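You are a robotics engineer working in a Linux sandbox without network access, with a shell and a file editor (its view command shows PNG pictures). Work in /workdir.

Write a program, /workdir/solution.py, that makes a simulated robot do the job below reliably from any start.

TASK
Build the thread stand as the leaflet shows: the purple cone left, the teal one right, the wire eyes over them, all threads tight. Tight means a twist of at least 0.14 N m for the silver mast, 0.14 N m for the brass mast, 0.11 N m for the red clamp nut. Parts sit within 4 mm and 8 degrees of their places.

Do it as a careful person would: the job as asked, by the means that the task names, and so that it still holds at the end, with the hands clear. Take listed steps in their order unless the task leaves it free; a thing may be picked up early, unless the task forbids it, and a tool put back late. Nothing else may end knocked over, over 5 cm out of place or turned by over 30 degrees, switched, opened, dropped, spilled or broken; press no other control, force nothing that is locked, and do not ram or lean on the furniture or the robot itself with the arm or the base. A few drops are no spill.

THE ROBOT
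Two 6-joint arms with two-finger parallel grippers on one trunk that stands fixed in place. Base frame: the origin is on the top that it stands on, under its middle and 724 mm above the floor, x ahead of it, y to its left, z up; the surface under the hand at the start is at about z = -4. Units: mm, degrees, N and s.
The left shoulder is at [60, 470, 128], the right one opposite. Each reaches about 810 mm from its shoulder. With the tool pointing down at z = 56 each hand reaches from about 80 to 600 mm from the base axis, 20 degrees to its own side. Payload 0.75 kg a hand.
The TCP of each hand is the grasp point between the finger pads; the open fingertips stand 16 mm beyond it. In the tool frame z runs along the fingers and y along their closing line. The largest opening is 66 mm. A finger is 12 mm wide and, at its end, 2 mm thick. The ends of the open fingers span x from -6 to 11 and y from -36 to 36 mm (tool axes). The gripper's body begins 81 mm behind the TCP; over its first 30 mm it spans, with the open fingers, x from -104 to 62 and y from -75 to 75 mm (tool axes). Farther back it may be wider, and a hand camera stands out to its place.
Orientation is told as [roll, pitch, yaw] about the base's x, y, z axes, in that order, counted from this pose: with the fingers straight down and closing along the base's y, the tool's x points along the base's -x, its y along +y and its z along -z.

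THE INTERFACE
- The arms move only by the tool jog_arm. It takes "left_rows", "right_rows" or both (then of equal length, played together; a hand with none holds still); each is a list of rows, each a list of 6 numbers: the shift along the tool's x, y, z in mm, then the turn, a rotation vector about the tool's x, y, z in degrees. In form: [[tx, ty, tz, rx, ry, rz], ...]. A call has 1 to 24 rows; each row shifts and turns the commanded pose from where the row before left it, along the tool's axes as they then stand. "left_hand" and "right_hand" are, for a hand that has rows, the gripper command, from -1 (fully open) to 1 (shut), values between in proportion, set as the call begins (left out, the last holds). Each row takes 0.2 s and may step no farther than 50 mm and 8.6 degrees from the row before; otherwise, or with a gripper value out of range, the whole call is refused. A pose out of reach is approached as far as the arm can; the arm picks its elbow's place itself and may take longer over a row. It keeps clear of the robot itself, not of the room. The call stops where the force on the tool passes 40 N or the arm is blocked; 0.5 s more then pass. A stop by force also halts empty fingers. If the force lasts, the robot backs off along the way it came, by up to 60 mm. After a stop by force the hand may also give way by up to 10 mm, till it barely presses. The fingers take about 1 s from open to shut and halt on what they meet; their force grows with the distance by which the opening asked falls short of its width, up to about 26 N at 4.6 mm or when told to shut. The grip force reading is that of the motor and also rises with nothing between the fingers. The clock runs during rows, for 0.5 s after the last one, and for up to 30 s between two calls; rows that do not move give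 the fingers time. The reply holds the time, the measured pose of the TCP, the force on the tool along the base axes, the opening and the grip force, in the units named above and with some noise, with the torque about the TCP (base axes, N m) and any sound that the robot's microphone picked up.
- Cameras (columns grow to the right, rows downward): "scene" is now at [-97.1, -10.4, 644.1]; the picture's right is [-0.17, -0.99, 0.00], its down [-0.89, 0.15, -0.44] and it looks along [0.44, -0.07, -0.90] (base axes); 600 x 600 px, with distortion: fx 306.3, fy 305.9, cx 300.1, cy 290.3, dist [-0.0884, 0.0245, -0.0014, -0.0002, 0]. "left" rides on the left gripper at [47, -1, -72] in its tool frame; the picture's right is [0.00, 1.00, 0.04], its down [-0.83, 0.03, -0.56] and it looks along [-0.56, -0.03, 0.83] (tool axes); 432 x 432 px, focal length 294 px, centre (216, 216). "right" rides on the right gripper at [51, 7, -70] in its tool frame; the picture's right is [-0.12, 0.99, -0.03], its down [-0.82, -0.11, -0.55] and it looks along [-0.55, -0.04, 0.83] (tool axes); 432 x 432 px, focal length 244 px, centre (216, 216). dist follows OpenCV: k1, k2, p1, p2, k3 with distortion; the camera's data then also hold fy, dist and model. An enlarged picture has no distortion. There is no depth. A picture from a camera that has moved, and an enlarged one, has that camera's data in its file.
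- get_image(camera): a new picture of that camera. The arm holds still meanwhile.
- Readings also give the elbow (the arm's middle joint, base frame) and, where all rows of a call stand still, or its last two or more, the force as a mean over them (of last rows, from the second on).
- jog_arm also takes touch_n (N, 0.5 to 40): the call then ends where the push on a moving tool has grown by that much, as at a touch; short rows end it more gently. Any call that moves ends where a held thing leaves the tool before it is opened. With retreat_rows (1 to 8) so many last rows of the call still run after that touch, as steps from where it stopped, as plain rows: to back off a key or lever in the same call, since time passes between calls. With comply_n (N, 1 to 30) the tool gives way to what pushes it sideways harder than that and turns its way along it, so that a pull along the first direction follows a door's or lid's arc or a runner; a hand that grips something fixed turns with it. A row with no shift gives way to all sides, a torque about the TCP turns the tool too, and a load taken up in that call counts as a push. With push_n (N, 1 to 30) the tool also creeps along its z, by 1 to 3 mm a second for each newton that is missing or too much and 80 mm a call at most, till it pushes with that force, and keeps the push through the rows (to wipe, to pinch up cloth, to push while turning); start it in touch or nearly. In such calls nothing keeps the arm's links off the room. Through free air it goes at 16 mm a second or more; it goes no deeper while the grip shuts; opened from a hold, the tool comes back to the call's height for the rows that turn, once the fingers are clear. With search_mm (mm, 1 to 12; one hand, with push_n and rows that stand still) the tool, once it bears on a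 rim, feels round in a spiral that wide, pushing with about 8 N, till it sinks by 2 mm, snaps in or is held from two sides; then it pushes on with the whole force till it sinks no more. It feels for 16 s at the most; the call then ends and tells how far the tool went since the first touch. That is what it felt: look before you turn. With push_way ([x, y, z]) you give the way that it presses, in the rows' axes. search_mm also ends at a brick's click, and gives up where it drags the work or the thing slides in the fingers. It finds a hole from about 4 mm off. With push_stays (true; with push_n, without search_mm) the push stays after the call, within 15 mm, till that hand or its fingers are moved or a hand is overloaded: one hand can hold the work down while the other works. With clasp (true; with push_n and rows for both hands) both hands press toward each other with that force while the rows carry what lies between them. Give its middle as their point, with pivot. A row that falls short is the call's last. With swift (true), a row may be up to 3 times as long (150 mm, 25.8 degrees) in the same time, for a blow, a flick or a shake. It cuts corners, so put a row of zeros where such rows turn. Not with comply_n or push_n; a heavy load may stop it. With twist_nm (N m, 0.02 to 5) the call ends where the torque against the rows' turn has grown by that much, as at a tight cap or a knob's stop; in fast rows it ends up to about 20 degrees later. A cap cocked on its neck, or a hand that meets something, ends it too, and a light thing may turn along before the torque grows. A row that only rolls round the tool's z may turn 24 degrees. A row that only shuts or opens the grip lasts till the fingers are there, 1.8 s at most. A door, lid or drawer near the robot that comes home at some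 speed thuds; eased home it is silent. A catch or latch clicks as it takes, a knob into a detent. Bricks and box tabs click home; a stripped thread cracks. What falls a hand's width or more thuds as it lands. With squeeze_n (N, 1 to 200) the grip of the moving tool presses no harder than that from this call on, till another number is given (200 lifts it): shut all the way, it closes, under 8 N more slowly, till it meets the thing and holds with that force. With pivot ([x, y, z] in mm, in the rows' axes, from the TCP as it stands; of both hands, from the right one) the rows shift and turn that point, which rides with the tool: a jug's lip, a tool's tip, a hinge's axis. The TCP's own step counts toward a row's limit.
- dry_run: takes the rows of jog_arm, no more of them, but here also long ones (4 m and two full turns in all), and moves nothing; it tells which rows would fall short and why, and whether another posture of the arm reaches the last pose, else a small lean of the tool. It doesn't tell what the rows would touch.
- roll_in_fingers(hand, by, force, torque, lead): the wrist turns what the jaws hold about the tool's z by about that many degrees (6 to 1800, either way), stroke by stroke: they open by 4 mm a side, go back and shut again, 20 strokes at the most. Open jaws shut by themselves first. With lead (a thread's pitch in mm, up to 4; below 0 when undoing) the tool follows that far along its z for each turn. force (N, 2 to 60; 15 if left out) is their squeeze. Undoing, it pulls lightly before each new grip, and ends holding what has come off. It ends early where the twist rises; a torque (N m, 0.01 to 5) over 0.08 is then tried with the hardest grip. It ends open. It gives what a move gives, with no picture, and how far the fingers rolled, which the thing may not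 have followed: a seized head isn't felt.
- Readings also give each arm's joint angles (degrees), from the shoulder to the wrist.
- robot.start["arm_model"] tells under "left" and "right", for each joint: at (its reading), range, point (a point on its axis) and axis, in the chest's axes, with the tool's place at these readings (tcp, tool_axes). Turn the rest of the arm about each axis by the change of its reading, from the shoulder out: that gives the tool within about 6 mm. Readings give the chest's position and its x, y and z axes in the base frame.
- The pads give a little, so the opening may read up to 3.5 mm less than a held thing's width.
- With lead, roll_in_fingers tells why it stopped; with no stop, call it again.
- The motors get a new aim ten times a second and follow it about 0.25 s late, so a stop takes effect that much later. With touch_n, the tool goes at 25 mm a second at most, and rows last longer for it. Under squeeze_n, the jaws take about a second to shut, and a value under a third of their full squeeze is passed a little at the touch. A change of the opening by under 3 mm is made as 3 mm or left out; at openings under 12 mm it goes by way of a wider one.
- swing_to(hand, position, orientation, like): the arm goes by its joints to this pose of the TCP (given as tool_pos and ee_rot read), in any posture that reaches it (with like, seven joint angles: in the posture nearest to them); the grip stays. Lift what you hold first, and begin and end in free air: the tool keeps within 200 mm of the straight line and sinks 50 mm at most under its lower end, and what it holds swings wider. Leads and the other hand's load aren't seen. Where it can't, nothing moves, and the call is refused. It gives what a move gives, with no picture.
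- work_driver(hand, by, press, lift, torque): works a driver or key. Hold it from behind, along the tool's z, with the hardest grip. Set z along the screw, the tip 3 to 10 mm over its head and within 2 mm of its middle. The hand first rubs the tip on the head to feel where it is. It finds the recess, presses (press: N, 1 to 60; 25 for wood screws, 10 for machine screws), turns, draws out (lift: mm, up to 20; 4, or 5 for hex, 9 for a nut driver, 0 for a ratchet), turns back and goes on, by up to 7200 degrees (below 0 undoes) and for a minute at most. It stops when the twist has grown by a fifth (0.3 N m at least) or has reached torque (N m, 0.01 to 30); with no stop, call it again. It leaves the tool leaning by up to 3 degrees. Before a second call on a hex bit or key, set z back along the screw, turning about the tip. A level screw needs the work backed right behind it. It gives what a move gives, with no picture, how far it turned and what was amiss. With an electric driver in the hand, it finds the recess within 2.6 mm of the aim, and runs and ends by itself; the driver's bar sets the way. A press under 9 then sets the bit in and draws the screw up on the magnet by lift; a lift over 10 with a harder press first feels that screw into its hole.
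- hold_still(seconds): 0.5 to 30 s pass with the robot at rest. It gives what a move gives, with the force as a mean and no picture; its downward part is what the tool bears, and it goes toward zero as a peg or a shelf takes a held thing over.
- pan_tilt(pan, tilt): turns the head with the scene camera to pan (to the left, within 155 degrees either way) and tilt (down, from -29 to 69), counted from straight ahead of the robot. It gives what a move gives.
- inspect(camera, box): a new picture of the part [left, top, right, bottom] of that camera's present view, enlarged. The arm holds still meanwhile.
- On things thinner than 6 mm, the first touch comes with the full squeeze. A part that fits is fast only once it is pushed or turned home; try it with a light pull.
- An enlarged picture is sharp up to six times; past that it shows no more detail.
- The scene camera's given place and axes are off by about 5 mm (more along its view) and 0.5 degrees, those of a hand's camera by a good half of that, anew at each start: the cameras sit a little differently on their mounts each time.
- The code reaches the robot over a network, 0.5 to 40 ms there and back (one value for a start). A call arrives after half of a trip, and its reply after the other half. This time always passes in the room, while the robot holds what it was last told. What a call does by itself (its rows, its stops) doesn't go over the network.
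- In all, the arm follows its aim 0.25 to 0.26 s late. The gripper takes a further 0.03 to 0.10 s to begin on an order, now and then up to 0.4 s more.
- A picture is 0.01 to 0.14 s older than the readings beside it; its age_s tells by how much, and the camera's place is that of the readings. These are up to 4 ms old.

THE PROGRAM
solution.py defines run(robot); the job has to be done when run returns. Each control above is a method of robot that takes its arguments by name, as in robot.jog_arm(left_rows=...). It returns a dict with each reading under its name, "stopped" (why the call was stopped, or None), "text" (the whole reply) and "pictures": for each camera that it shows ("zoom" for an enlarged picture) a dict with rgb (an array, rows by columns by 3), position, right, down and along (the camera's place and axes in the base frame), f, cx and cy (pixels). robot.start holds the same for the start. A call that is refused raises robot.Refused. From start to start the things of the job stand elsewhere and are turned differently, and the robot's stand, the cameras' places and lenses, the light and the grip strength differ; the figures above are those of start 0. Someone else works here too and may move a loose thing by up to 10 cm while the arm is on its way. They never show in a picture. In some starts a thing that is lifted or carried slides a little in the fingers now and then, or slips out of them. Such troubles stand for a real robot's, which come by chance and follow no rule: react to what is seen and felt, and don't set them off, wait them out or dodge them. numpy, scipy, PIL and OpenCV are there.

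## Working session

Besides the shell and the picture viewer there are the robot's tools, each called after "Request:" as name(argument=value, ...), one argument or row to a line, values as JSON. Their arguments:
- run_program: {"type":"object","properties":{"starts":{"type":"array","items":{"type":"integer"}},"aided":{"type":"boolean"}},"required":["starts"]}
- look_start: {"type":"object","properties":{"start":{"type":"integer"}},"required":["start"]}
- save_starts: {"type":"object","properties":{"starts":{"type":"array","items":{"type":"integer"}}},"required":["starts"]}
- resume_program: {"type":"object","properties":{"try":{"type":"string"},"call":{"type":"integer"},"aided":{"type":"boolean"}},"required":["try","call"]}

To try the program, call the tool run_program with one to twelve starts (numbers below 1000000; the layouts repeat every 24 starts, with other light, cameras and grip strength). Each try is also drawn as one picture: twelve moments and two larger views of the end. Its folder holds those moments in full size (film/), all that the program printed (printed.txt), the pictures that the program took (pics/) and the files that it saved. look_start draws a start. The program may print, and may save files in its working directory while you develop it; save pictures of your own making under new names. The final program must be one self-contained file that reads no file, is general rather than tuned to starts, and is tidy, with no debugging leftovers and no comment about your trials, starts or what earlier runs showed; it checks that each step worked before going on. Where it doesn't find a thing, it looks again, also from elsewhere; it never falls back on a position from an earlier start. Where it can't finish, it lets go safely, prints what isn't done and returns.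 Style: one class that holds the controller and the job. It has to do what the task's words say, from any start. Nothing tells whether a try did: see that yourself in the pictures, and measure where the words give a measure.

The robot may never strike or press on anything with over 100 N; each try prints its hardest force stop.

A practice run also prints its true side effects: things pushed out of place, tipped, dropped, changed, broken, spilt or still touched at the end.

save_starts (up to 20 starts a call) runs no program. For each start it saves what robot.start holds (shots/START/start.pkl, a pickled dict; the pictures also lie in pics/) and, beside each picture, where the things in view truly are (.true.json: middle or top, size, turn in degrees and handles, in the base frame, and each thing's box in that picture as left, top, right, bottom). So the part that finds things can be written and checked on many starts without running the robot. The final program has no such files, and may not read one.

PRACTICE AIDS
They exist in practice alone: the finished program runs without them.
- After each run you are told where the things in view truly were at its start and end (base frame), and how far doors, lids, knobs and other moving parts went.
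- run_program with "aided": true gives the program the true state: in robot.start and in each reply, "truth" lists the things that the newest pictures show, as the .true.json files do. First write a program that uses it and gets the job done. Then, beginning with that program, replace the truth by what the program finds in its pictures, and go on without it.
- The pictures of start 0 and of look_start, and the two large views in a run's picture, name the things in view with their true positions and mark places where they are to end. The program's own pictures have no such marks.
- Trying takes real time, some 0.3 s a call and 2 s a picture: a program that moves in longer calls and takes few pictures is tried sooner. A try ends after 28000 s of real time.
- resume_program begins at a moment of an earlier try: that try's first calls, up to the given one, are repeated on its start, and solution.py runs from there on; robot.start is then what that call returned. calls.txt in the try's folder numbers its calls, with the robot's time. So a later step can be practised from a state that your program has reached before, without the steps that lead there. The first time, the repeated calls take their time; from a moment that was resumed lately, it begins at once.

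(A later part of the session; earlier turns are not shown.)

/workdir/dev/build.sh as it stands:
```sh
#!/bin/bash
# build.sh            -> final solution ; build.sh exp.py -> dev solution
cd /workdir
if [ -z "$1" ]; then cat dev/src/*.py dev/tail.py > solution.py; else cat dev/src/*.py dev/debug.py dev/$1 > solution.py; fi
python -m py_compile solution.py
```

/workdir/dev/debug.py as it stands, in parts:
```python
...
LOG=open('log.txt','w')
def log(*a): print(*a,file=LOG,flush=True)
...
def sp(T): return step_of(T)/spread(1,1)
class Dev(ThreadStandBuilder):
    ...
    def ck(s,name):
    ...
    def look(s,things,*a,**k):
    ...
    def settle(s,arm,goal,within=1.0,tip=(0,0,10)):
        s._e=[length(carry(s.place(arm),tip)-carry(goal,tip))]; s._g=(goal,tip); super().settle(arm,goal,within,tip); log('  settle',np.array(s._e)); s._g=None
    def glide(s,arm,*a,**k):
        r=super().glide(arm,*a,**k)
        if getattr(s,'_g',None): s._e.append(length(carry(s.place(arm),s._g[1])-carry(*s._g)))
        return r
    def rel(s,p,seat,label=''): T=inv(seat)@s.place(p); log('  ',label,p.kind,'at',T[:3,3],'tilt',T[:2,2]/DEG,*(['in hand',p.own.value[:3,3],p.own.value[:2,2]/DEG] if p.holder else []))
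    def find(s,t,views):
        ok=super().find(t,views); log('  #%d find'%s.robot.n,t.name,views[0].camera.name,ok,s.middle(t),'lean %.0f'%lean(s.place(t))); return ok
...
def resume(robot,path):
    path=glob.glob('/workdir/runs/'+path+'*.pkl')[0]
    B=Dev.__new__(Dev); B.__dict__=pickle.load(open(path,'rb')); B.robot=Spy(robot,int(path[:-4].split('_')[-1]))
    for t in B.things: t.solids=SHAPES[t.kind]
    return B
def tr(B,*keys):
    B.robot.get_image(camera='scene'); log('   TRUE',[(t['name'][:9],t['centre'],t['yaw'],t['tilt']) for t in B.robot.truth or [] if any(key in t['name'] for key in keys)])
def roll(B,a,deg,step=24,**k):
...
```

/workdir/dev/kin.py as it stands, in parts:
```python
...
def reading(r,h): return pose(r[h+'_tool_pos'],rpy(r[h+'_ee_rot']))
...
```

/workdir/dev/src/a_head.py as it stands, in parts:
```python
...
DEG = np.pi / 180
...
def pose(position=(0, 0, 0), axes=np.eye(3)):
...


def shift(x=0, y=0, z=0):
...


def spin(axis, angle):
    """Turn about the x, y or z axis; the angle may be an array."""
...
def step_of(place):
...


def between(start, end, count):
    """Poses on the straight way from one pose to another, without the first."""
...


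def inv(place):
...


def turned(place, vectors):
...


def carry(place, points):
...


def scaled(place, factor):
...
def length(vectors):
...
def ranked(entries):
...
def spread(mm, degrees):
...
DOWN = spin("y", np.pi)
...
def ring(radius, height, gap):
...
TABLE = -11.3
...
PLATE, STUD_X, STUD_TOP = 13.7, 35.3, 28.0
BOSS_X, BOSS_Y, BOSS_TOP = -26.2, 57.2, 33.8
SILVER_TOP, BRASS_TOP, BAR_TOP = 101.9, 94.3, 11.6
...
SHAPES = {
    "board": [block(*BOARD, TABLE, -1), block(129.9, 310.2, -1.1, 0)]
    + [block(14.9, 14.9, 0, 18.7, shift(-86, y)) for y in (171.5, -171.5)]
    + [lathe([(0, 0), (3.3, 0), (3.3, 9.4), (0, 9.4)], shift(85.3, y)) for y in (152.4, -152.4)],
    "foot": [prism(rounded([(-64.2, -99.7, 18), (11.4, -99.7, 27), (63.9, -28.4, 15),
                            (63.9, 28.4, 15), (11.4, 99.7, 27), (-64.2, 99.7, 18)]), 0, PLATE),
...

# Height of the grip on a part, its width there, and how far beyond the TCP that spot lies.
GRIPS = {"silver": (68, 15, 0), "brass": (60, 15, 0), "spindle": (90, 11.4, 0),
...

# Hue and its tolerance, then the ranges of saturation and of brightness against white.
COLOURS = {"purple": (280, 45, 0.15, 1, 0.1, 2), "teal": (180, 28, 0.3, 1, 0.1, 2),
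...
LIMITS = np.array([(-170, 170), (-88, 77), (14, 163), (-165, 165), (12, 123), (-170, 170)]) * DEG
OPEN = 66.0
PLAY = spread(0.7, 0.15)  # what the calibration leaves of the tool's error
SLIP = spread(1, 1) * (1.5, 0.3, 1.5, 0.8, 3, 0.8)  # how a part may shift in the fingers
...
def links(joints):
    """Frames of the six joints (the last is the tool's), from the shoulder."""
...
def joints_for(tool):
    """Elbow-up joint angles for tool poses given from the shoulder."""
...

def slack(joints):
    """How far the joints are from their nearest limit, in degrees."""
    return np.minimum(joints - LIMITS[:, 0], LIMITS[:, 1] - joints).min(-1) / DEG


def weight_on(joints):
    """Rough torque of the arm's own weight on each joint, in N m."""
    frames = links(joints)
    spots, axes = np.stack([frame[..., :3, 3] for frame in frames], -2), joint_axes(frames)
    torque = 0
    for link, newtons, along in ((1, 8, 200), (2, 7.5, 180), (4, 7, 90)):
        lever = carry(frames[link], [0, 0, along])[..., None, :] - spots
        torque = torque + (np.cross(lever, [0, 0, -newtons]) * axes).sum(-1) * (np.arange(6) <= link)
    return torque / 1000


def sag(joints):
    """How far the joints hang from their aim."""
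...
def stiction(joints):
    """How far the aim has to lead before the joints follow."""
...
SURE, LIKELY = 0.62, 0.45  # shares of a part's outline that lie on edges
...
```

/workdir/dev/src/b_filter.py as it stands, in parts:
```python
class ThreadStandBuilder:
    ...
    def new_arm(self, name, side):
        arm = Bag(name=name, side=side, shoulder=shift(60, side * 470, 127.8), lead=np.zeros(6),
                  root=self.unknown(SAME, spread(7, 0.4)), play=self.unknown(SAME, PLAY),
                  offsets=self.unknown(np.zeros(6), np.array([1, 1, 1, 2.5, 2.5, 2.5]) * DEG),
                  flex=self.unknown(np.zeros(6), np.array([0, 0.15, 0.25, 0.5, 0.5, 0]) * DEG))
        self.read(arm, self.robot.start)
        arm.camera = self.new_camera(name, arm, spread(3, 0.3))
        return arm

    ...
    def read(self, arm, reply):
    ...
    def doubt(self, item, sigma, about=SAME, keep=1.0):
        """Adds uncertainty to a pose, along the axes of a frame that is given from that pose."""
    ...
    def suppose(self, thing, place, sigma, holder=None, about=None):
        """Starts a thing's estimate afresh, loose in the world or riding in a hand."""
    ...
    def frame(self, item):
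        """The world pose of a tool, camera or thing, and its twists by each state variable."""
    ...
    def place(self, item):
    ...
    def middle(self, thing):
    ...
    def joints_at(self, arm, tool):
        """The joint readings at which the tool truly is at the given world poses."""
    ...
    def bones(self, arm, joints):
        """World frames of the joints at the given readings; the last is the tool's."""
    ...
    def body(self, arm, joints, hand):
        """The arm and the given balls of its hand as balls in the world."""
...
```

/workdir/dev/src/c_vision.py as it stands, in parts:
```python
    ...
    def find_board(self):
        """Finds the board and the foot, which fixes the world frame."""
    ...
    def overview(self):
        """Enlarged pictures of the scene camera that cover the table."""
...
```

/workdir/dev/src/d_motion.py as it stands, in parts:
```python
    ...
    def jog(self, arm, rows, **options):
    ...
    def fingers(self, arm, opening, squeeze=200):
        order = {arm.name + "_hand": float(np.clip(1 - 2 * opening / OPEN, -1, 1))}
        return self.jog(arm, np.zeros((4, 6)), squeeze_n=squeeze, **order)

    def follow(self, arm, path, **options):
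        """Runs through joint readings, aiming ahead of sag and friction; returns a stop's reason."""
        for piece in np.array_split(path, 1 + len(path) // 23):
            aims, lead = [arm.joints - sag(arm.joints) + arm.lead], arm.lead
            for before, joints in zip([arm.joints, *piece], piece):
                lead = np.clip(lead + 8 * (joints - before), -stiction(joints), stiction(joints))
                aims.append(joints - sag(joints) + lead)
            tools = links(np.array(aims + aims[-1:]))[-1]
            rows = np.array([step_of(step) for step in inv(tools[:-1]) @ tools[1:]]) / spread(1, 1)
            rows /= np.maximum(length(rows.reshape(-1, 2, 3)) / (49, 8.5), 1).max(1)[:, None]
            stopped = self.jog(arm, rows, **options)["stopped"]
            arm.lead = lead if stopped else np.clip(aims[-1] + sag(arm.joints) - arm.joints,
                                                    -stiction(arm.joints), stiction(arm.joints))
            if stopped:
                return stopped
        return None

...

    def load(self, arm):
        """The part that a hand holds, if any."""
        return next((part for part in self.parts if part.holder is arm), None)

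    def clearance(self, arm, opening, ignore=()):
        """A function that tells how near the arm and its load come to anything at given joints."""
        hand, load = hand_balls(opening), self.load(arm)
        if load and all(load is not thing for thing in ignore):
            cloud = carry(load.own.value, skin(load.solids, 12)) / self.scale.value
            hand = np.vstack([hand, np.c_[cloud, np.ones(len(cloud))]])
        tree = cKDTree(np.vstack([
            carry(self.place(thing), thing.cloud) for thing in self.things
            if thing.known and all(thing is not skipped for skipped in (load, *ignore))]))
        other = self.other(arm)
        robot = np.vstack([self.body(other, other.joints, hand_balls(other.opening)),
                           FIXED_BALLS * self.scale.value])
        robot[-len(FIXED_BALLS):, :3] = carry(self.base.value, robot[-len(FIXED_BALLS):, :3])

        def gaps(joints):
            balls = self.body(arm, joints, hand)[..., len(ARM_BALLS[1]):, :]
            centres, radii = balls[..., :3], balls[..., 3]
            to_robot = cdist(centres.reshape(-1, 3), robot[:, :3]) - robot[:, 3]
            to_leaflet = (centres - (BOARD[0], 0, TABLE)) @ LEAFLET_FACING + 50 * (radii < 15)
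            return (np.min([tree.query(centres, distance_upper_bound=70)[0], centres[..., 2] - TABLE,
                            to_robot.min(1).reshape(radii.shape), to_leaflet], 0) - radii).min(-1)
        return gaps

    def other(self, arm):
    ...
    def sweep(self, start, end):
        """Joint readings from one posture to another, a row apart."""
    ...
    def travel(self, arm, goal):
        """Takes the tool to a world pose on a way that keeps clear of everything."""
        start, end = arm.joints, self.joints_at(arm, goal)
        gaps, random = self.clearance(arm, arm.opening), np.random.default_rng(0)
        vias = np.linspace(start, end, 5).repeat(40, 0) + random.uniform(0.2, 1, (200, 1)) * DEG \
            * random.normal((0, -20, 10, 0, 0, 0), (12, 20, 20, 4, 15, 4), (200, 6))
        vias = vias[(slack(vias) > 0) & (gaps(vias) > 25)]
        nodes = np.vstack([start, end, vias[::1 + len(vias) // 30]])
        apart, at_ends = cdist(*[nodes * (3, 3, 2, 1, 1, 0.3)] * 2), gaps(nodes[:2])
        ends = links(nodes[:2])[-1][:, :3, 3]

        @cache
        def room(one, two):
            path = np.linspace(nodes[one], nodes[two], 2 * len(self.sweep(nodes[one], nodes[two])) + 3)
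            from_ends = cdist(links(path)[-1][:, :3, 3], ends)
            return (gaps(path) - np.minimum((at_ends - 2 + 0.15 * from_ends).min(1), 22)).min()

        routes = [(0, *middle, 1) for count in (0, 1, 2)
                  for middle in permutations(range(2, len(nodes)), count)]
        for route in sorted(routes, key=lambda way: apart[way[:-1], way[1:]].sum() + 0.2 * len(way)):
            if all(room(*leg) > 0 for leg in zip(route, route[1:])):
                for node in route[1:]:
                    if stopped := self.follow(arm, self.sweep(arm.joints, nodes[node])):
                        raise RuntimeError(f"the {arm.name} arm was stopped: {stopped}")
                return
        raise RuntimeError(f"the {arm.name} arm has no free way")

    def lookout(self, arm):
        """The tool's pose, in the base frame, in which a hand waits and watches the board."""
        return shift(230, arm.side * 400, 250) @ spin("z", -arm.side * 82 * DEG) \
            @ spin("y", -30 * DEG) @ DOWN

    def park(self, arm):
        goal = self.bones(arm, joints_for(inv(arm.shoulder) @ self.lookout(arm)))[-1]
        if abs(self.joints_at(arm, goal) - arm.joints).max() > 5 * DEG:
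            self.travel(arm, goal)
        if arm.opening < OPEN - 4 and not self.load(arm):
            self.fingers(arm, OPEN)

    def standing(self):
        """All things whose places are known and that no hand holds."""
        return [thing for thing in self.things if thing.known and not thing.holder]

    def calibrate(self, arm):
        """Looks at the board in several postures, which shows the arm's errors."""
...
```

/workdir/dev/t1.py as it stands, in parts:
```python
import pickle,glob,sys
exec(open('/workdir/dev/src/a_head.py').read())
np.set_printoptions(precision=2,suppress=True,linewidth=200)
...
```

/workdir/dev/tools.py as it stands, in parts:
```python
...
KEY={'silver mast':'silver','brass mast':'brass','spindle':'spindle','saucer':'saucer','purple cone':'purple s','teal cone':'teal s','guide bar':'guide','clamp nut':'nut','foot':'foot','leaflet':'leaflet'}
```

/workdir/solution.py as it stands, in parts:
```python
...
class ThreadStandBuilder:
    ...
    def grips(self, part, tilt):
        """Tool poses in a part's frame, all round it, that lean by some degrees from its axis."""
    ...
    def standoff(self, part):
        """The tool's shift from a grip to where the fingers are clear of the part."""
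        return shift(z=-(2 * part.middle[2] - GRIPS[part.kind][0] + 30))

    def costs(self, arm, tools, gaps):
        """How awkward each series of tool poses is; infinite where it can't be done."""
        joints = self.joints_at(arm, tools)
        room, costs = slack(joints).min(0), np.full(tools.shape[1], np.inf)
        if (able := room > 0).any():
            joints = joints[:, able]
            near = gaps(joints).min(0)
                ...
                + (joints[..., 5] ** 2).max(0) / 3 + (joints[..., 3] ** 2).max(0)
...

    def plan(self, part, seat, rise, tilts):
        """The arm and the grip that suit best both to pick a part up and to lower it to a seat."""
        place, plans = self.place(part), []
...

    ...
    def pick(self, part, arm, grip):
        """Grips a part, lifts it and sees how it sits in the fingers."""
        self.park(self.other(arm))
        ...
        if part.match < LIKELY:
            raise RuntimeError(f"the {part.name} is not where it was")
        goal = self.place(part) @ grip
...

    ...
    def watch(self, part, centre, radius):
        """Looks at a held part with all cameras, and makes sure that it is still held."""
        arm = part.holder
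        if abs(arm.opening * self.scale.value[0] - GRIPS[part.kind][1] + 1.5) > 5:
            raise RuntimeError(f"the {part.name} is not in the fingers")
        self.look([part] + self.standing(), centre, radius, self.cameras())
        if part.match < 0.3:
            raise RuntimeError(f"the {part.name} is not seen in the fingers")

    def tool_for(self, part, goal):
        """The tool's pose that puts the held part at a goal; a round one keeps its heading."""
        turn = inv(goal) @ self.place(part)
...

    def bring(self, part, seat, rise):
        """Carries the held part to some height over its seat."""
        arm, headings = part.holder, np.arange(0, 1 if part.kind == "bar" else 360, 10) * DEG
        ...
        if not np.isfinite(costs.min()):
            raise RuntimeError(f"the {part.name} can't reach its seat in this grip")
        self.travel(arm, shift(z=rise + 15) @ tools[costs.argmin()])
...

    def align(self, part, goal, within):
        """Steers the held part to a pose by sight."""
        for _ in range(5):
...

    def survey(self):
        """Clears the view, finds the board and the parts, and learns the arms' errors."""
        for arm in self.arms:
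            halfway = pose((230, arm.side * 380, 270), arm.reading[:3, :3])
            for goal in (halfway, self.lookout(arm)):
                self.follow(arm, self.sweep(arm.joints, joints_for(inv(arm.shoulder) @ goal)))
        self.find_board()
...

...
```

```bash
cd /workdir && python - <<'EOF'
s=open('/workdir/dev/src/d_motion.py').read()
a=s.index("    def follow("); b=s.index("    def load(")
s=s[:a]+'''    def follow(self, arm, path, effort=1.0, **options):
        """Runs through joint readings, aiming ahead of sag and friction; returns a stop's reason."""
        longest = np.array([49, 8.5]) * (3 if options.get("swift") else 1)
        for piece in np.array_split(path, 1 + len(path) // 23):
            aims, lead = [arm.joints - sag(arm.joints) + arm.lead], arm.lead
            for before, joints in zip([arm.joints, *piece], piece):
                most = effort * stiction(joints)
                lead = np.clip(lead + 20 * (joints - before), -most, most)
                aims.append(joints - sag(joints) + lead)
            tools = links(np.array(aims + aims[-1:]))[-1]
            rows = np.array([step_of(step) for step in inv(tools[:-1]) @ tools[1:]]) / spread(1, 1)
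            rows /= np.maximum(length(rows.reshape(-1, 2, 3)) / longest, 1).max(1)[:, None]
            stopped = self.jog(arm, rows, **options)["stopped"]
            most = stiction(arm.joints) + 0.3 * DEG
            arm.lead = np.clip(sag(arm.joints) + (aims[-1] - arm.joints) * (not stopped), -most, most)
            if stopped:
                return stopped
        return None

    def glide(self, arm, goal, pace=10, **options):
        """Moves the tool straight to a world pose, by so many millimetres a row."""
        start = self.place(arm)
        count = length((step_of(inv(start) @ goal) / spread(pace, 4)).reshape(2, 3)).max()
        return self.follow(arm, self.joints_at(arm, between(start, goal, int(count) + 1)), **options)

    def settle(self, arm, goal, within=1.0, tip=(0, 0, 10)):
        """Lets the joints creep up to a pose, till a point of the tool is near enough."""
        joints, effort, last = self.joints_at(arm, goal), np.zeros(6), np.zeros(6)
        for _ in range(10):
            error = inv(goal) @ self.place(arm)
            if length(turned(goal, carry(error, tip) - tip) * (1, 1, 0.6)) < within \\
                    and length(step_of(error)[3:]) < within * DEG:
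                break
            way = np.sign(joints - arm.joints) * (abs(joints - arm.joints) > NEAR_ENOUGH)
            effort, last = abs(way) * np.where(way == last, effort + 0.2, 0.5), way
            self.follow(arm, joints[None], effort)

'''+s[b:]
open('/workdir/dev/src/d_motion.py','w').write(s)
s=open('/workdir/dev/src/a_head.py').read()
s=s.replace("OPEN = 66.0\n","NEAR_ENOUGH = np.array([0.04, 0.06, 0.06, 0.12, 0.12, 0.3]) * DEG\nOPEN = 66.0\n")
open('/workdir/dev/src/a_head.py','w').write(s)
s=open('/workdir/dev/debug.py').read()
s=s.replace("def glide(s,arm,*a,**k):\n        r=super().glide(","def follow(s,arm,*a,**k):\n        r=super().follow(")
open('/workdir/dev/debug.py','w').write(s)
EOF
cat > dev/x3.py <<'EOF'
def run(robot):
    B=resume(robot,'011_start0/ck_survey'); rng=np.random.default_rng(0)
    for a in B.arms:
        T0=shift(40,a.side*60,170)@spin('z',-a.side*70*DEG)@DOWN; B.travel(a,T0)
        for i in range(8):
            T=pose(rng.uniform(-4,4,3))@T0; B.glide(a,shift(z=15)@T); B.glide(a,T); B.settle(a,T,.6,(0,0,60))
        for i in range(3):
            B.settle(a,T0,.6); P=B.place(a); o=[]
            for k in range(1,7): B.glide(a,shift(z=-4*k)@P,2); o.append(carry(B.place(a),(0,0,60))-carry(P,(0,0,60)))
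            log('down',*o)
        B.park(a)
EOF
bash dev/build.sh x3.py
```

```text
(no output)
```

Request:
resume_program(
  try="011_start0",
  call=64,
)

```text
start 0: the program ran to its end; ended at 324 s after 197 calls; force stops 0; side effects: none; picture: runs/017_start0/film.png
truly, at the start (base frame, mm): thread guide bar middle [148.0, -37.0, 13.0], turned 90.0 degrees; wooden spindle middle [150.0, 135.0, 67.0], turned 101.0 degrees; cone saucer middle [173.0, 233.0, 14.0], turned 70.0 degrees; purple serger cone middle [346.0, 271.0, 58.0], turned -178.0 degrees; wooden spindle middle [148.0, -208.0, 67.0], turned -121.0 degrees; cone saucer middle [189.0, -335.0, 14.0], turned 56.0 degrees; teal serger cone middle [276.0, -439.0, 15.0], turned 159.0 degrees; silver mast middle [304.0, -214.0, 65.0], turned 180.0 degrees; brass mast middle [333.0, 130.0, 66.0], turned -40.0 degrees; red clamp nut middle [151.0, -153.0, 16.0], turned 109.0 degrees; thread stand foot middle [280.0, -38.0, 24.0], turned -90.0 degrees; thread stand parts board middle [235.0, -37.0, 11.0], turned -90.0 degrees; leaflet middle [479.0, -399.0, 128.0], turned -90.0 degrees; iron heat dial middle [735.0, -36.0, 233.0], turned to 0.0 degrees (shut 0.0, open 270.0); iron middle [735.0, -21.0, 230.0], turned -90.0 degrees
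truly, at the end (base frame, mm): thread guide bar middle [148.0, -37.0, 13.0], turned 90.0 degrees; wooden spindle middle [150.0, 135.0, 67.0], turned 101.0 degrees; cone saucer middle [173.0, 233.0, 14.0], turned 70.0 degrees; purple serger cone middle [346.0, 271.0, 58.0], turned -178.0 degrees; wooden spindle middle [148.0, -208.0, 67.0], turned -121.0 degrees; cone saucer middle [189.0, -335.0, 14.0], turned 56.0 degrees; teal serger cone middle [276.0, -439.0, 15.0], turned 159.0 degrees; silver mast middle [304.0, -214.0, 65.0], turned 180.0 degrees; brass mast middle [333.0, 130.0, 66.0], turned -40.0 degrees; red clamp nut middle [151.0, -153.0, 16.0], turned 109.0 degrees; leaflet middle [479.0, -399.0, 128.0], turned -90.0 degrees; orange t-shirt middle [252.0, -704.0, 21.0], its own corners (two of the hem, then the upper outer ends) [[270.0, -712.0, -3.0], [236.0, -653.0, -3.0], [215.0, -616.0, 1.0], [318.0, -777.0, -4.0]], the middle of its top edge [252.0, -589.0, -3.0], 24% lying open; thread stand foot middle [280.0, -38.0, 24.0], turned -90.0 degrees; thread stand parts board middle [235.0, -37.0, 11.0], turned -90.0 degrees
truly, parts that move: iron heat dial turns from 0 (shut) to 270 (open) degrees: 0 at the start, 0 to 0 on the way, 0 at the end
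```

```bash
cd /workdir && cut -c1-170 runs/017*/log.txt
```

```text
  settle [3.1 1.5 1.2 1.7 1.  0.2]
  settle [3.5 3.6 3.6 1.2 0.3]
  settle [1.8 2.1 2.1 0.8 1.9 0.7]
  settle [2.9 2.3 1.5 1.7 0.8]
  settle [0.5]
  settle [1.4 1.2 2.2 1.6 1.2 1.  1.6 1.9 1.3 1.6 0.4]
  settle [2.6 1.9 1.3 1.5 2.1 1.4 1.  0.4]
  settle [1.  1.1 1.2 1.1 1.3 0.8 1.  1.2 1.2 1.1 0.9]
  settle [4.3 3.8 2.5 1.2 1.1 0.8 0.7 1.5 1.2 0.9]
down [ 0.5 -1.2 -4. ] [ 1.2 -0.6 -6.5] [ -0.6  -0.8 -12.5] [  0.5  -1.1 -15.4] [  0.2  -0.5 -19.5] [  0.6  -0.4 -23.8]
  settle [24.6  1.4  0.6]
down [ 0.3 -0.8 -3.4] [ 0.8 -0.9 -7.2] [  0.4  -1.3 -10.4] [  0.6   0.4 -16. ] [ -2.    2.7 -23.5] [  0.8   0.5 -23.4]
  settle [23.8  0.7]
down [-0.4  0.7 -2.1] [-0.3 -0.3 -7.7] [  0.2  -0.3 -11.5] [  0.3  -0.2 -15.2] [ -0.2  -0.9 -20.4] [ -0.1   0.9 -24.2]
  settle [0.8 0.8 0.8 0.8 0.8 0.9 0.8]
  settle [1.2 0.7]
  settle [3.7 2.5 1.6 1.3 1.  0.8]
  settle [1.6 1.4 0.9]
  settle [1.3 1.2 1.2 1.2 1.2 1.3 0.6]
  settle [2.5 1.8 1.9 1.  0.9 2.4 1.5 1.5 1.  1.  1.4]
  settle [1.8 1.3 1.3 1.3 1.4 1.2 1.2 0.9 0.6]
  settle [1.8 1.7 1.7 2.2 1.  1.8 1.5 1.2 1.5 1.5 0.3]
  settle [4.  2.1 2.5 2.5 1.4 1.  1.2 1.  0.9 0.3]
down [ 0.6  0.8 -3.5] [ 1.   0.4 -6.4] [  0.6   1.7 -11.9] [  1.3   0.6 -16.8] [  1.2   0.7 -19.4] [  0.6   1.9 -23.3]
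  settle [23.4  2.2  2.1  2.   1.9  0.9  0.6]
down [ 0.8  1.3 -2.9] [ 0.8  1.2 -7.2] [  1.    0.1 -12.5] [  1.1   0.4 -14.9] [  1.8   1.6 -19. ] [  0.2  -0.  -23.7]
  settle [23.1  3.2  0.9  0.8  0.6]
down [-0.2 -0.2 -4.5] [-0.2 -0.1 -8.1] [  0.9  -0.3 -11.6] [ -0.1   0.3 -16.7] [ -0.2   0.8 -19.7] [  0.    1.1 -24.2]
```

```bash
cd /workdir && python - <<'EOF'
s=open('/workdir/dev/src/d_motion.py').read()
s=s.replace('''            return (np.min([tree.query(centres, distance_upper_bound=70)[0], centres[..., 2] - TABLE,
                            to_robot.min(1).reshape(radii.shape), to_leaflet], 0) - radii).min(-1)
''','''            nearest = np.min([tree.query(centres, distance_upper_bound=80)[0], centres[..., 2] - TABLE,
                              to_robot.min(1).reshape(radii.shape), to_leaflet], 0)
            return (nearest - radii - np.clip(radii - 9, -4, 6)).min(-1)
''')
s=s.replace("if thing.known and not thing.holder]","if thing.known and (thing.fitted or not thing.holder)]")
s=s.replace("np.zeros((4, 6)), squeeze_n","np.zeros((3, 6)), squeeze_n")
s=s.replace("(gaps(vias) > 25)","(gaps(vias) > 20)").replace(".min(1), 22)",".min(1), 18)")
open('/workdir/dev/src/d_motion.py','w').write(s)
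s=open('/workdir/dev/src/a_head.py').read()
a=s.index("# Height of the grip"); b=s.index("# Hue and its")
s=s[:a]+'''# Where the fingers take a part, its width there, and how far beyond the TCP that spot lies.
GRIPS = {name: Bag(height=height, width=width, depth=depth) for name, height, width, depth in (
    ("silver", 64, 15, 0), ("brass", 60, 15, 0), ("collar", 11, 23.4, 8), ("spindle", 90, 11.4, 0),
    ("saucer", 8, 56, 10.5), ("cone", 68, 38.5, 5), ("bar", 6.5, 22.6, 11.5), ("nut", 7.5, 25.4, 11))}

'''+s[b:]
s=s.replace('''def slack(joints)''','''def longest_run(flags):
    """Indices of the longest unbroken run of true flags on a ring."""
    twice = np.r_[flags, flags]
    runs = [run[twice[run]] for run in np.split(np.arange(len(twice)), np.flatnonzero(~twice))]
    return max(runs, key=len)[:len(flags)] % len(flags)


def slack(joints)''')
s=s.replace('''def weight_on(''','''def grips(spot, tilt, headings):
    """Tool poses round a part's axis that lean from it by some degrees, in the part's frame."""
    return shift(z=spot.height + 3 * abs(np.sin(tilt * DEG))) @ spin("z", np.asarray(headings) * DEG) \\
        @ spin("y", -tilt * DEG) @ DOWN @ shift(z=-spot.depth)


def gape(spot):
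    """The opening with which the fingers pass over a part."""
    return min(spot.width + 18, OPEN)


def weight_on(''')
open('/workdir/dev/src/a_head.py','w').write(s)
EOF
cat > dev/src/e_job.py <<'EOF'

    # ------------------------------------------------------------ handling parts

    def cameras(self):
        return [self.head] + [arm.camera for arm in self.arms]

    def standoff(self, part):
        """The tool's shift from a grip to where the fingers are clear of the part."""
        return shift(z=-(2 * part.middle[2] - GRIPS[part.kind].height + 30))

    def costs(self, arm, tools, gaps):
        """How awkward each series of tool poses is; infinite where it can't be done."""
        joints = self.joints_at(arm, tools)
        room, costs = slack(joints).min(0), np.full(tools.shape[1], np.inf)
        if (able := room > 0).any():
            joints = joints[:, able]
            near = gaps(joints).min(0)
            costs[able] = np.where(near > -1, 30 * np.exp(-near / 3), np.inf) + 20 / (room[able] + 1) \
                + (joints[..., 5] ** 2).max(0) / 3 + (joints[..., 3] ** 2).max(0)
        return costs

    def approach_costs(self, arm, part, tools, rise, gaps):
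        """The costs of grips that are come to along the fingers and left upward, or the reverse."""
        back = self.standoff(part)
        return self.costs(arm, np.array([tools, tools @ scaled(back, 0.4), tools @ back,
                                         shift(z=rise / 2) @ tools, shift(z=rise) @ tools]), gaps)

    def plan(self, part, seat, rise):
        """The arm and the grip that suit best both to pick a part up and to lower it to a seat."""
        headings = (90, 270) if part.kind == "bar" else np.arange(0, 360, 15)
        plans = []
        for arm in self.arms:
            gaps = self.clearance(arm, gape(GRIPS[part.kind]), ignore=[part])
            for tilt in (0, 12, 24, 36, 48, 60, -12, -24):
                options = grips(GRIPS[part.kind], tilt, headings)
                pick = self.approach_costs(arm, part, self.place(part) @ options, 35, gaps)
                put = self.approach_costs(arm, part, seat @ options, rise + 20, gaps)
                total = pick + (put if part.kind == "bar" else put.min()) + abs(tilt - 3) / 10
                plans.append(Bag(score=-total.min(), arm=arm, grip=options[total.argmin()], tilt=tilt))
        best = ranked(plans)[0]
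        if not np.isfinite(best.score):
            raise RuntimeError(f"no hand can take the {part.name} to its seat")
        return best

    def reach_in(self, arm, part, grip, spot):
        """Brings the open fingers round a part, after a close look at it."""
        back = self.standoff(part)
        self.park(self.other(arm))
        self.travel(arm, self.place(part) @ grip @ back)
        self.doubt(part.own, spread(0.7, 0.7) * (not part.fitted))
        self.look(self.standing(), self.middle(part), part.radius + 25, [self.head, arm.camera],
                  wide=[arm.camera])
        if part.match < LIKELY:
            raise RuntimeError(f"the {part.name} is not where it was")
        goal = self.place(part) @ grip
        self.fingers(arm, gape(spot))
        self.settle(arm, goal @ back, 2)
        self.glide(arm, goal @ shift(z=-4))
        self.settle(arm, goal)

    def pick(self, part, arm, grip):
        """Grips a part, lifts it and sees how it sits in the fingers."""
        self.reach_in(arm, part, grip, GRIPS[part.kind])
        self.fingers(arm, 0)
        tool, spot = self.place(arm), (0, 0, GRIPS[part.kind].height)
        off = (carry(inv(tool) @ self.place(part), spot) - carry(inv(grip), spot)) * (1, 0, 1)
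        self.suppose(part, tool @ pose(off) @ inv(grip), SLIP, arm, about=tool)
        self.glide(arm, shift(z=35) @ tool, 6)
        self.watch(part, self.middle(part), part.radius + 25)

    def watch(self, part, centre, radius, slip=0.0):
        """Looks at a held part with all cameras, and makes sure that it is still held."""
        if abs(part.holder.opening * self.scale.value[0] - GRIPS[part.kind].width + 1.5) > 5:
            raise RuntimeError(f"the {part.name} is not in the fingers")
        self.doubt(part.own, slip * SLIP, inv(part.own.value))
        self.look([part] + self.standing(), centre, radius, self.cameras())
        if part.match < 0.3:
            raise RuntimeError(f"the {part.name} is not seen in the fingers")

    def tool_for(self, part, goal):
        """The tool's pose that puts the held part at a goal; a round one keeps its heading."""
        turn = inv(goal) @ self.place(part)
        heading = np.arctan2(turn[1, 0] - turn[0, 1], turn[0, 0] + turn[1, 1]) * (part.kind != "bar")
        return goal @ spin("z", heading) @ inv(part.own.value)

    def bring(self, part, seat, rise):
        """Carries the held part to some height over its seat."""
        arm, headings = part.holder, np.arange(0, 1 if part.kind == "bar" else 360, 10) * DEG
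        tools = seat @ spin("z", headings) @ inv(part.own.value)
        gaps = self.clearance(arm, gape(GRIPS[part.kind]), ignore=[part])
        costs = self.approach_costs(arm, part, tools, rise + 15, gaps)
        if not np.isfinite(costs.min()):
            raise RuntimeError(f"the {part.name} can't reach its seat in this grip")
        self.travel(arm, shift(z=rise + 15) @ tools[costs.argmin()])
        self.watch(part, self.middle(part), part.radius + 45, slip=1)

    def align(self, part, goal, within):
        """Steers the held part to a pose by sight."""
        for _ in range(4):
            self.settle(part.holder, self.tool_for(part, goal), 0.8 * within, part.own.value[:3, 3])
            self.watch(part, goal[:3, 3], max(part.radius, 60))
            if length((self.place(part) - goal)[:2, 3]) < within:
                break

    def height(self, part, seat):
        return (inv(seat) @ self.place(part))[2, 3]

    def insert(self, part, seat, entry, home, within):
        """Lowers the held part past the entry's height to the home height over its seat."""
        arm = part.holder
        for attempt in range(6):
            aside = spin("z", 2.4 * attempt) @ shift(0.3 * attempt) @ spin("z", -2.4 * attempt)
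            self.align(part, seat @ aside @ shift(z=entry + 3), within)
            self.glide(arm, self.tool_for(part, seat @ aside @ shift(z=entry - 7)), 2)
            self.watch(part, carry(seat, (0, 0, entry)), max(part.radius, 60), slip=1)
            if self.height(part, seat) < entry - 3:
                break
            self.glide(arm, shift(z=6) @ self.place(arm), 3)
        else:
            raise RuntimeError(f"the {part.name} does not go on")
        for height in np.linspace(entry - 7, home, 2 + int((entry - home) / 15))[1:]:
            self.glide(arm, self.tool_for(part, seat @ shift(z=height)), 4)
            if self.height(part, seat) > height + 6:
                break

    def let_go(self, arm, part, spot):
        """Opens the fingers, draws them back and looks at the part on the stand."""
        self.suppose(part, self.place(part), np.r_[1, 1, 2.5, np.ones(3) * 1.5 * DEG], self.foot)
        part.fitted = True
        self.fingers(arm, gape(spot))
        self.glide(arm, self.place(arm) @ self.standoff(part))
        self.check_stand(part)

    def check_stand(self, part):
        """Measures the stand, which may have been pushed a little, and one part of it."""
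        self.doubt(self.base, [0.2, 0.2, 0, 0, 0, 0.05 * DEG])
        self.doubt(self.foot.own, [1.5, 1.5, 0, 0, 0, DEG])
        self.look(self.standing(), carry(self.place(self.foot), (0, 0, 40)), 130, self.cameras())
        self.look(self.standing(), self.middle(part), part.radius + 20, self.cameras())

    # ------------------------------------------------------------ screwing

    def arc(self, part, spot, tilts):
        """The arm and the grips for the longest clockwise stroke round a part."""
        plans = []
        for arm, tilt in product(self.arms, tilts):
            options = grips(spot, tilt, np.arange(360, 0, -7.5))
            tools = self.place(part) @ options
            joints = self.joints_at(arm, np.array([tools, tools @ self.standoff(part)]))
            gaps = self.clearance(arm, gape(spot), ignore=[part], alone=True)
            run = longest_run((slack(joints[0]) > 4) & (gaps(joints[0]) > 1)
                              & (abs(joints[0] - np.roll(joints[0], 1, 0)).max(1) < 30 * DEG))
            if len(run) > 8 and (doors := run[slack(joints[1, run]) > 0]).size:
                plans.append(Bag(score=len(run) - tilt / 4, arm=arm, tilt=tilt, grips=options[run],
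                                 door=options[doors[abs(joints[1, doors, 5]).argmin()]]))
        if not plans:
            raise RuntimeError(f"no hand can turn the {part.name}")
        return ranked(plans)[0]

    def swing(self, arc, axis, start, end, stride=1):
        """Moves the hand round a part's axis between two of the arc's grips."""
        steps = np.linspace(start, end, 1 + int(np.ceil(abs(end - start) / stride)))[1:]
        if len(steps):
            path = self.joints_at(arc.arm, axis @ arc.grips[np.rint(steps).astype(int)])
            if stopped := self.follow(arc.arm, path, swift=True):
                raise RuntimeError(f"the {arc.arm.name} arm was stopped: {stopped}")

    def survey(self):
        """Clears the view, finds the board and the parts, and learns the arms' errors."""
        for arm in self.arms:
            halfway = pose((230, arm.side * 380, 270), arm.reading[:3, :3])
            for goal in (halfway, self.lookout(arm)):
                self.follow(arm, self.sweep(arm.joints, joints_for(inv(arm.shoulder) @ goal)))
        self.find_board()
        views = self.overview()
        for part in sorted(self.parts, key=lambda part: (part.kind == "silver", -part.radius)):
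            self.find(part, views)
        for arm in self.arms:
            self.look(self.standing(), None, 0, [], [arm.camera])
        for arm in self.arms:
            self.calibrate(arm)
EOF
python - <<'EOF'
s=open('/workdir/dev/src/e_job.py').read()
s=s.replace('''            if len(run) > 8 and (doors := run[slack(joints[1, run]) > 0]).size:
                plans.append(Bag(score=len(run) - tilt / 4, arm=arm, tilt=tilt, grips=options[run],
                                 door=options[doors[abs(joints[1, doors, 5]).argmin()]]))
''','''            doors = np.flatnonzero(slack(joints[1, run]) > 0)
            if len(run) > 8 and len(doors):
                plans.append(Bag(score=len(run) - tilt / 4, arm=arm, tilt=tilt, grips=options[run],
                                 door=doors[len(doors) // 2]))
''')
s=s.replace('''    def survey(self):''','''    def run_down(self, part, turns):
        """Screws a part down with a grip that slips once it is seated."""
        spot = GRIPS[part.kind]
        arc = self.arc(part, spot, (0, 10, 20, 30, 40))
        self.reach_in(arc.arm, part, arc.grips[arc.door], spot)
        axis, at, last, stride = self.place(part), arc.door, len(arc.grips) - 1, 1 if arc.tilt else 3
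        for _ in range(int(np.ceil(turns * 360 / (7.5 * last)))):
            self.swing(arc, axis, at, 0, stride)
            self.settle(arc.arm, axis @ arc.grips[0], 1.5)
            self.fingers(arc.arm, 0, 8 if part.kind == "nut" else 200)
            self.swing(arc, axis, 0, last, stride)
            self.fingers(arc.arm, gape(spot))
            at = last
        self.swing(arc, axis, at, arc.door, stride)
        self.let_go(arc.arm, part, spot)

    def tighten(self, part):
        """Turns a part by its flutes with the hardest grip, till they force the fingers apart."""
        spot = GRIPS["nut" if part.kind == "nut" else "collar"]
        arc = self.arc(part, spot, (0, 10, 20, 30, 40) if part.kind == "nut" else (28, 38))
        self.reach_in(arc.arm, part, arc.grips[arc.door], spot)
        axis, at, tight = self.place(part), arc.door, False
        first = max(arc.door - 8, 0)
        for _ in range(3):
            self.swing(arc, axis, at, first)
            self.settle(arc.arm, axis @ arc.grips[first])
            self.fingers(arc.arm, 0)
            narrowest = arc.arm.opening
            for at in range(first + 1, min(first + 17, len(arc.grips))):
                self.swing(arc, axis, at - 1, at)
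                narrowest = min(narrowest, arc.arm.opening)
                tight |= arc.arm.opening > narrowest + 0.8
            self.fingers(arc.arm, gape(spot))
            if tight:
                break
        self.swing(arc, axis, at, arc.door)
        self.let_go(arc.arm, part, spot)
        return tight

    def mount(self, part, seat, entry, home, within):
        """Fetches a part and sets it on its seat."""
        plan = self.plan(part, seat @ shift(z=home), entry - home)
        self.pick(part, plan.arm, plan.grip)
        self.bring(part, seat @ shift(z=home), entry - home)
        self.insert(part, seat, entry, home, within)
        self.let_go(plan.arm, part, GRIPS[part.kind])

    def survey(self):''')
s=s.replace("gaps = self.clearance(arm, gape(GRIPS[part.kind]), ignore=[part])\n            for","gaps = self.clearance(arm, gape(GRIPS[part.kind]), ignore=[part], alone=True)\n            for")
open('/workdir/dev/src/e_job.py','w').write(s)
s=open('/workdir/dev/src/d_motion.py').read()
s=s.replace("def clearance(self, arm, opening, ignore=()):","def clearance(self, arm, opening, ignore=(), alone=False):")
s=s.replace("self.body(other, other.joints, hand_balls","self.body(other, other.rest if alone else other.joints, hand_balls")
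a=s.index("    def lookout("); b=s.index("        if arm.opening < OPEN - 4")
s=s[:a]+'''    def park(self, arm):
        """Takes an arm to where it waits and its camera watches the board."""
        if abs(arm.rest - arm.joints).max() > 5 * DEG:
            self.travel(arm, self.bones(arm, arm.rest)[-1])
'''+s[b:]
open('/workdir/dev/src/d_motion.py','w').write(s)
s=open('/workdir/dev/src/b_filter.py').read()
s=s.replace('''        self.read(arm, self.robot.start)
''','''        arm.rest = joints_for(shift(170, -side * 70, 122) @ spin("z", -side * 82 * DEG)
                              @ spin("y", -30 * DEG) @ DOWN)
        self.read(arm, self.robot.start)
''')
open('/workdir/dev/src/b_filter.py','w').write(s)
s=open('/workdir/dev/src/e_job.py').read()
s=s.replace('''            for goal in (halfway, self.lookout(arm)):
                self.follow(arm, self.sweep(arm.joints, joints_for(inv(arm.shoulder) @ goal)))''','''            for joints in (joints_for(inv(arm.shoulder) @ halfway), arm.rest):
                self.follow(arm, self.sweep(arm.joints, joints))''')
open('/workdir/dev/src/e_job.py','w').write(s)
s=open('/workdir/dev/debug.py').read()
s=s.replace('''    def find(s''','''    def plan(s,p,*a,**k): P=super().plan(p,*a,**k); log(' plan',p.name,P.arm.name,'tilt',P.tilt,'cost %.1f'%-P.score); return P
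    def arc(s,p,*a,**k): P=super().arc(p,*a,**k); log(' arc',p.name,P.arm.name,'tilt',P.tilt,'deg',7.5*(len(P.grips)-1)); return P
    def swing(s,arc,*a,**k):
        super().swing(arc,*a,**k)
        if arc.arm.opening<29: print(' w%.1f T%d F%.0f'%(arc.arm.opening,100*arc.arm.torque[2],length(arc.arm.force)),end=',',file=LOG)
    def height(s,p,seat): s.rel(p,seat,'F %s'%p.holder.force if hasattr(p.holder,'force') else ''); return super().height(p,seat)
    def check_stand(s,p):
        super().check_stand(p); T=inv(s.place(s.foot))@s.place(p); log(' STAND',p.name,T[:3,3],'tilt',T[:2,2]/DEG,'yaw %.1f'%(np.arctan2(T[1,0],T[0,0])/DEG),'foot',sp(s.place(s.foot))[[0,1,5]])
        if s.robot.truth: tr(s,KEY[p.name],'foot',*(['guide'] if p.kind=='nut' else ['silver'] if p.kind=='brass' else []))
    def find(s''')
s=s.replace("    for t in B.things: t.solids=SHAPES[t.kind]\n","    for t in B.things: t.solids=SHAPES[t.kind]\n    for a in B.arms: a.rest=joints_for(shift(170,-a.side*70,122)@spin('z',-a.side*82*DEG)@spin('y',-30*DEG)@DOWN)\n")
s=s.replace("log('  settle',np.array(s._e))","s._e[-1]>1.6*within and log('  settle',np.array(s._e))")
open('/workdir/dev/debug.py','w').write(s)
EOF
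cat > dev/x4.py <<'EOF'
def steps(B):
    P=B.parts; F=lambda x,y,z: B.place(B.foot)@shift(x,y,z)
    def boss(p,s): return B.place(s)@shift(z=BOSS_TOP-s.own.value[2,3])
    return [('silver',lambda:B.mount(P[0],F(STUD_X,0,PLATE),14.3,4.5,.8)),('sdown',lambda:B.run_down(P[0],4.2)),('stight',lambda:log(B.tighten(P[0]))),
     ('brass',lambda:B.mount(P[1],B.place(P[0])@shift(z=SILVER_TOP),13.8,4,.8)),('bdown',lambda:B.run_down(P[1],4.2)),('btight',lambda:log(B.tighten(P[1]))),
     ('sp1',lambda:B.mount(P[2],F(BOSS_X,BOSS_Y,BOSS_TOP),0,-22,1)),('sp2',lambda:B.mount(P[3],F(BOSS_X,-BOSS_Y,BOSS_TOP),0,-30,1)),
     ('sa1',lambda:B.mount(P[5],boss(P[5],P[2]),118.9+P[2].own.value[2,3]-BOSS_TOP,1,1)),('sa2',lambda:B.mount(P[4],boss(P[4],P[3]),118.9+P[3].own.value[2,3]-BOSS_TOP,1,1)),
     ('co1',lambda:B.mount(P[6],boss(P[6],P[2]),118.9+P[2].own.value[2,3]-BOSS_TOP,4,1.5)),('co2',lambda:B.mount(P[7],boss(P[7],P[3]),118.9+P[3].own.value[2,3]-BOSS_TOP,4,1.5)),
     ('bar',lambda:B.mount(P[8],pose(carry(B.place(P[1]),(0,0,BRASS_TOP)),B.place(B.foot)[:3,:3]),23.4,0,.7)),
     ('nut',lambda:B.mount(P[9],B.place(P[1])@shift(z=BRASS_TOP+BAR_TOP),11.8,3,.7)),('ndown',lambda:B.run_down(P[9],4.2)),('ntight',lambda:log(B.tighten(P[9])))]
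def go(robot,ck,first,last=None):
    B=resume(robot,ck); S=steps(B); N=[n for n,_ in S]
    for n,f in S[N.index(first):N.index(last or N[-1])+1]: f(); B.ck(n)
    return B
def run(robot): go(robot,'011_start0/ck_survey','silver')
EOF
bash dev/build.sh x4.py
```

```text
(no output)
```

Request:
resume_program(
  try="011_start0",
  call=64,
  aided=true,
)

```text
start 0: the program ran to its end; ended at 1273 s after 998 calls; force stops 0; side effects: none; picture: runs/018_start0/film.png
truly, at the start (base frame, mm): thread guide bar middle [148.0, -37.0, 13.0], turned 90.0 degrees; wooden spindle middle [150.0, 135.0, 67.0], turned 101.0 degrees; cone saucer middle [173.0, 233.0, 14.0], turned 70.0 degrees; purple serger cone middle [346.0, 271.0, 58.0], turned -178.0 degrees; wooden spindle middle [148.0, -208.0, 67.0], turned -121.0 degrees; cone saucer middle [189.0, -335.0, 14.0], turned 56.0 degrees; teal serger cone middle [276.0, -439.0, 15.0], turned 159.0 degrees; silver mast middle [304.0, -214.0, 65.0], turned 180.0 degrees; brass mast middle [333.0, 130.0, 66.0], turned -40.0 degrees; red clamp nut middle [151.0, -153.0, 16.0], turned 109.0 degrees; thread stand foot middle [280.0, -38.0, 24.0], turned -90.0 degrees; thread stand parts board middle [235.0, -37.0, 11.0], turned -90.0 degrees; leaflet middle [479.0, -399.0, 128.0], turned -90.0 degrees; iron heat dial middle [735.0, -36.0, 233.0], turned to 0.0 degrees (shut 0.0, open 270.0); iron middle [735.0, -21.0, 230.0], turned -90.0 degrees
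truly, at the end (base frame, mm): thread guide bar middle [290.0, -42.0, 226.0], turned -81.0 degrees; wooden spindle middle [254.0, 20.0, 82.0], turned 86.0 degrees; cone saucer middle [255.0, 19.0, 48.0], turned 26.0 degrees; purple serger cone middle [254.0, 21.0, 96.0], turned 130.0 degrees; cone saucer middle [254.0, -94.0, 48.0], turned 3.0 degrees; teal serger cone middle [255.0, -95.0, 96.0], turned 94.0 degrees; silver mast middle [316.0, -38.0, 81.0], turned 95.0 degrees; brass mast middle [316.0, -38.0, 184.0], turned -161.0 degrees; red clamp nut middle [316.0, -38.0, 242.0], turned 16.0 degrees; thread stand foot middle [280.0, -37.0, 24.0], turned -90.0 degrees; thread stand parts board middle [235.0, -37.0, 11.0], turned -90.0 degrees; iron heat dial middle [735.0, -36.0, 233.0], turned to 0.0 degrees (shut 0.0, open 270.0); iron middle [735.0, -21.0, 230.0], turned -90.0 degrees; leaflet middle [479.0, -399.0, 128.0], turned -90.0 degrees
truly, parts that move: iron heat dial turns from 0 (shut) to 270 (open) degrees: 0 at the start, 0 to 0 on the way, 0 at the end
```

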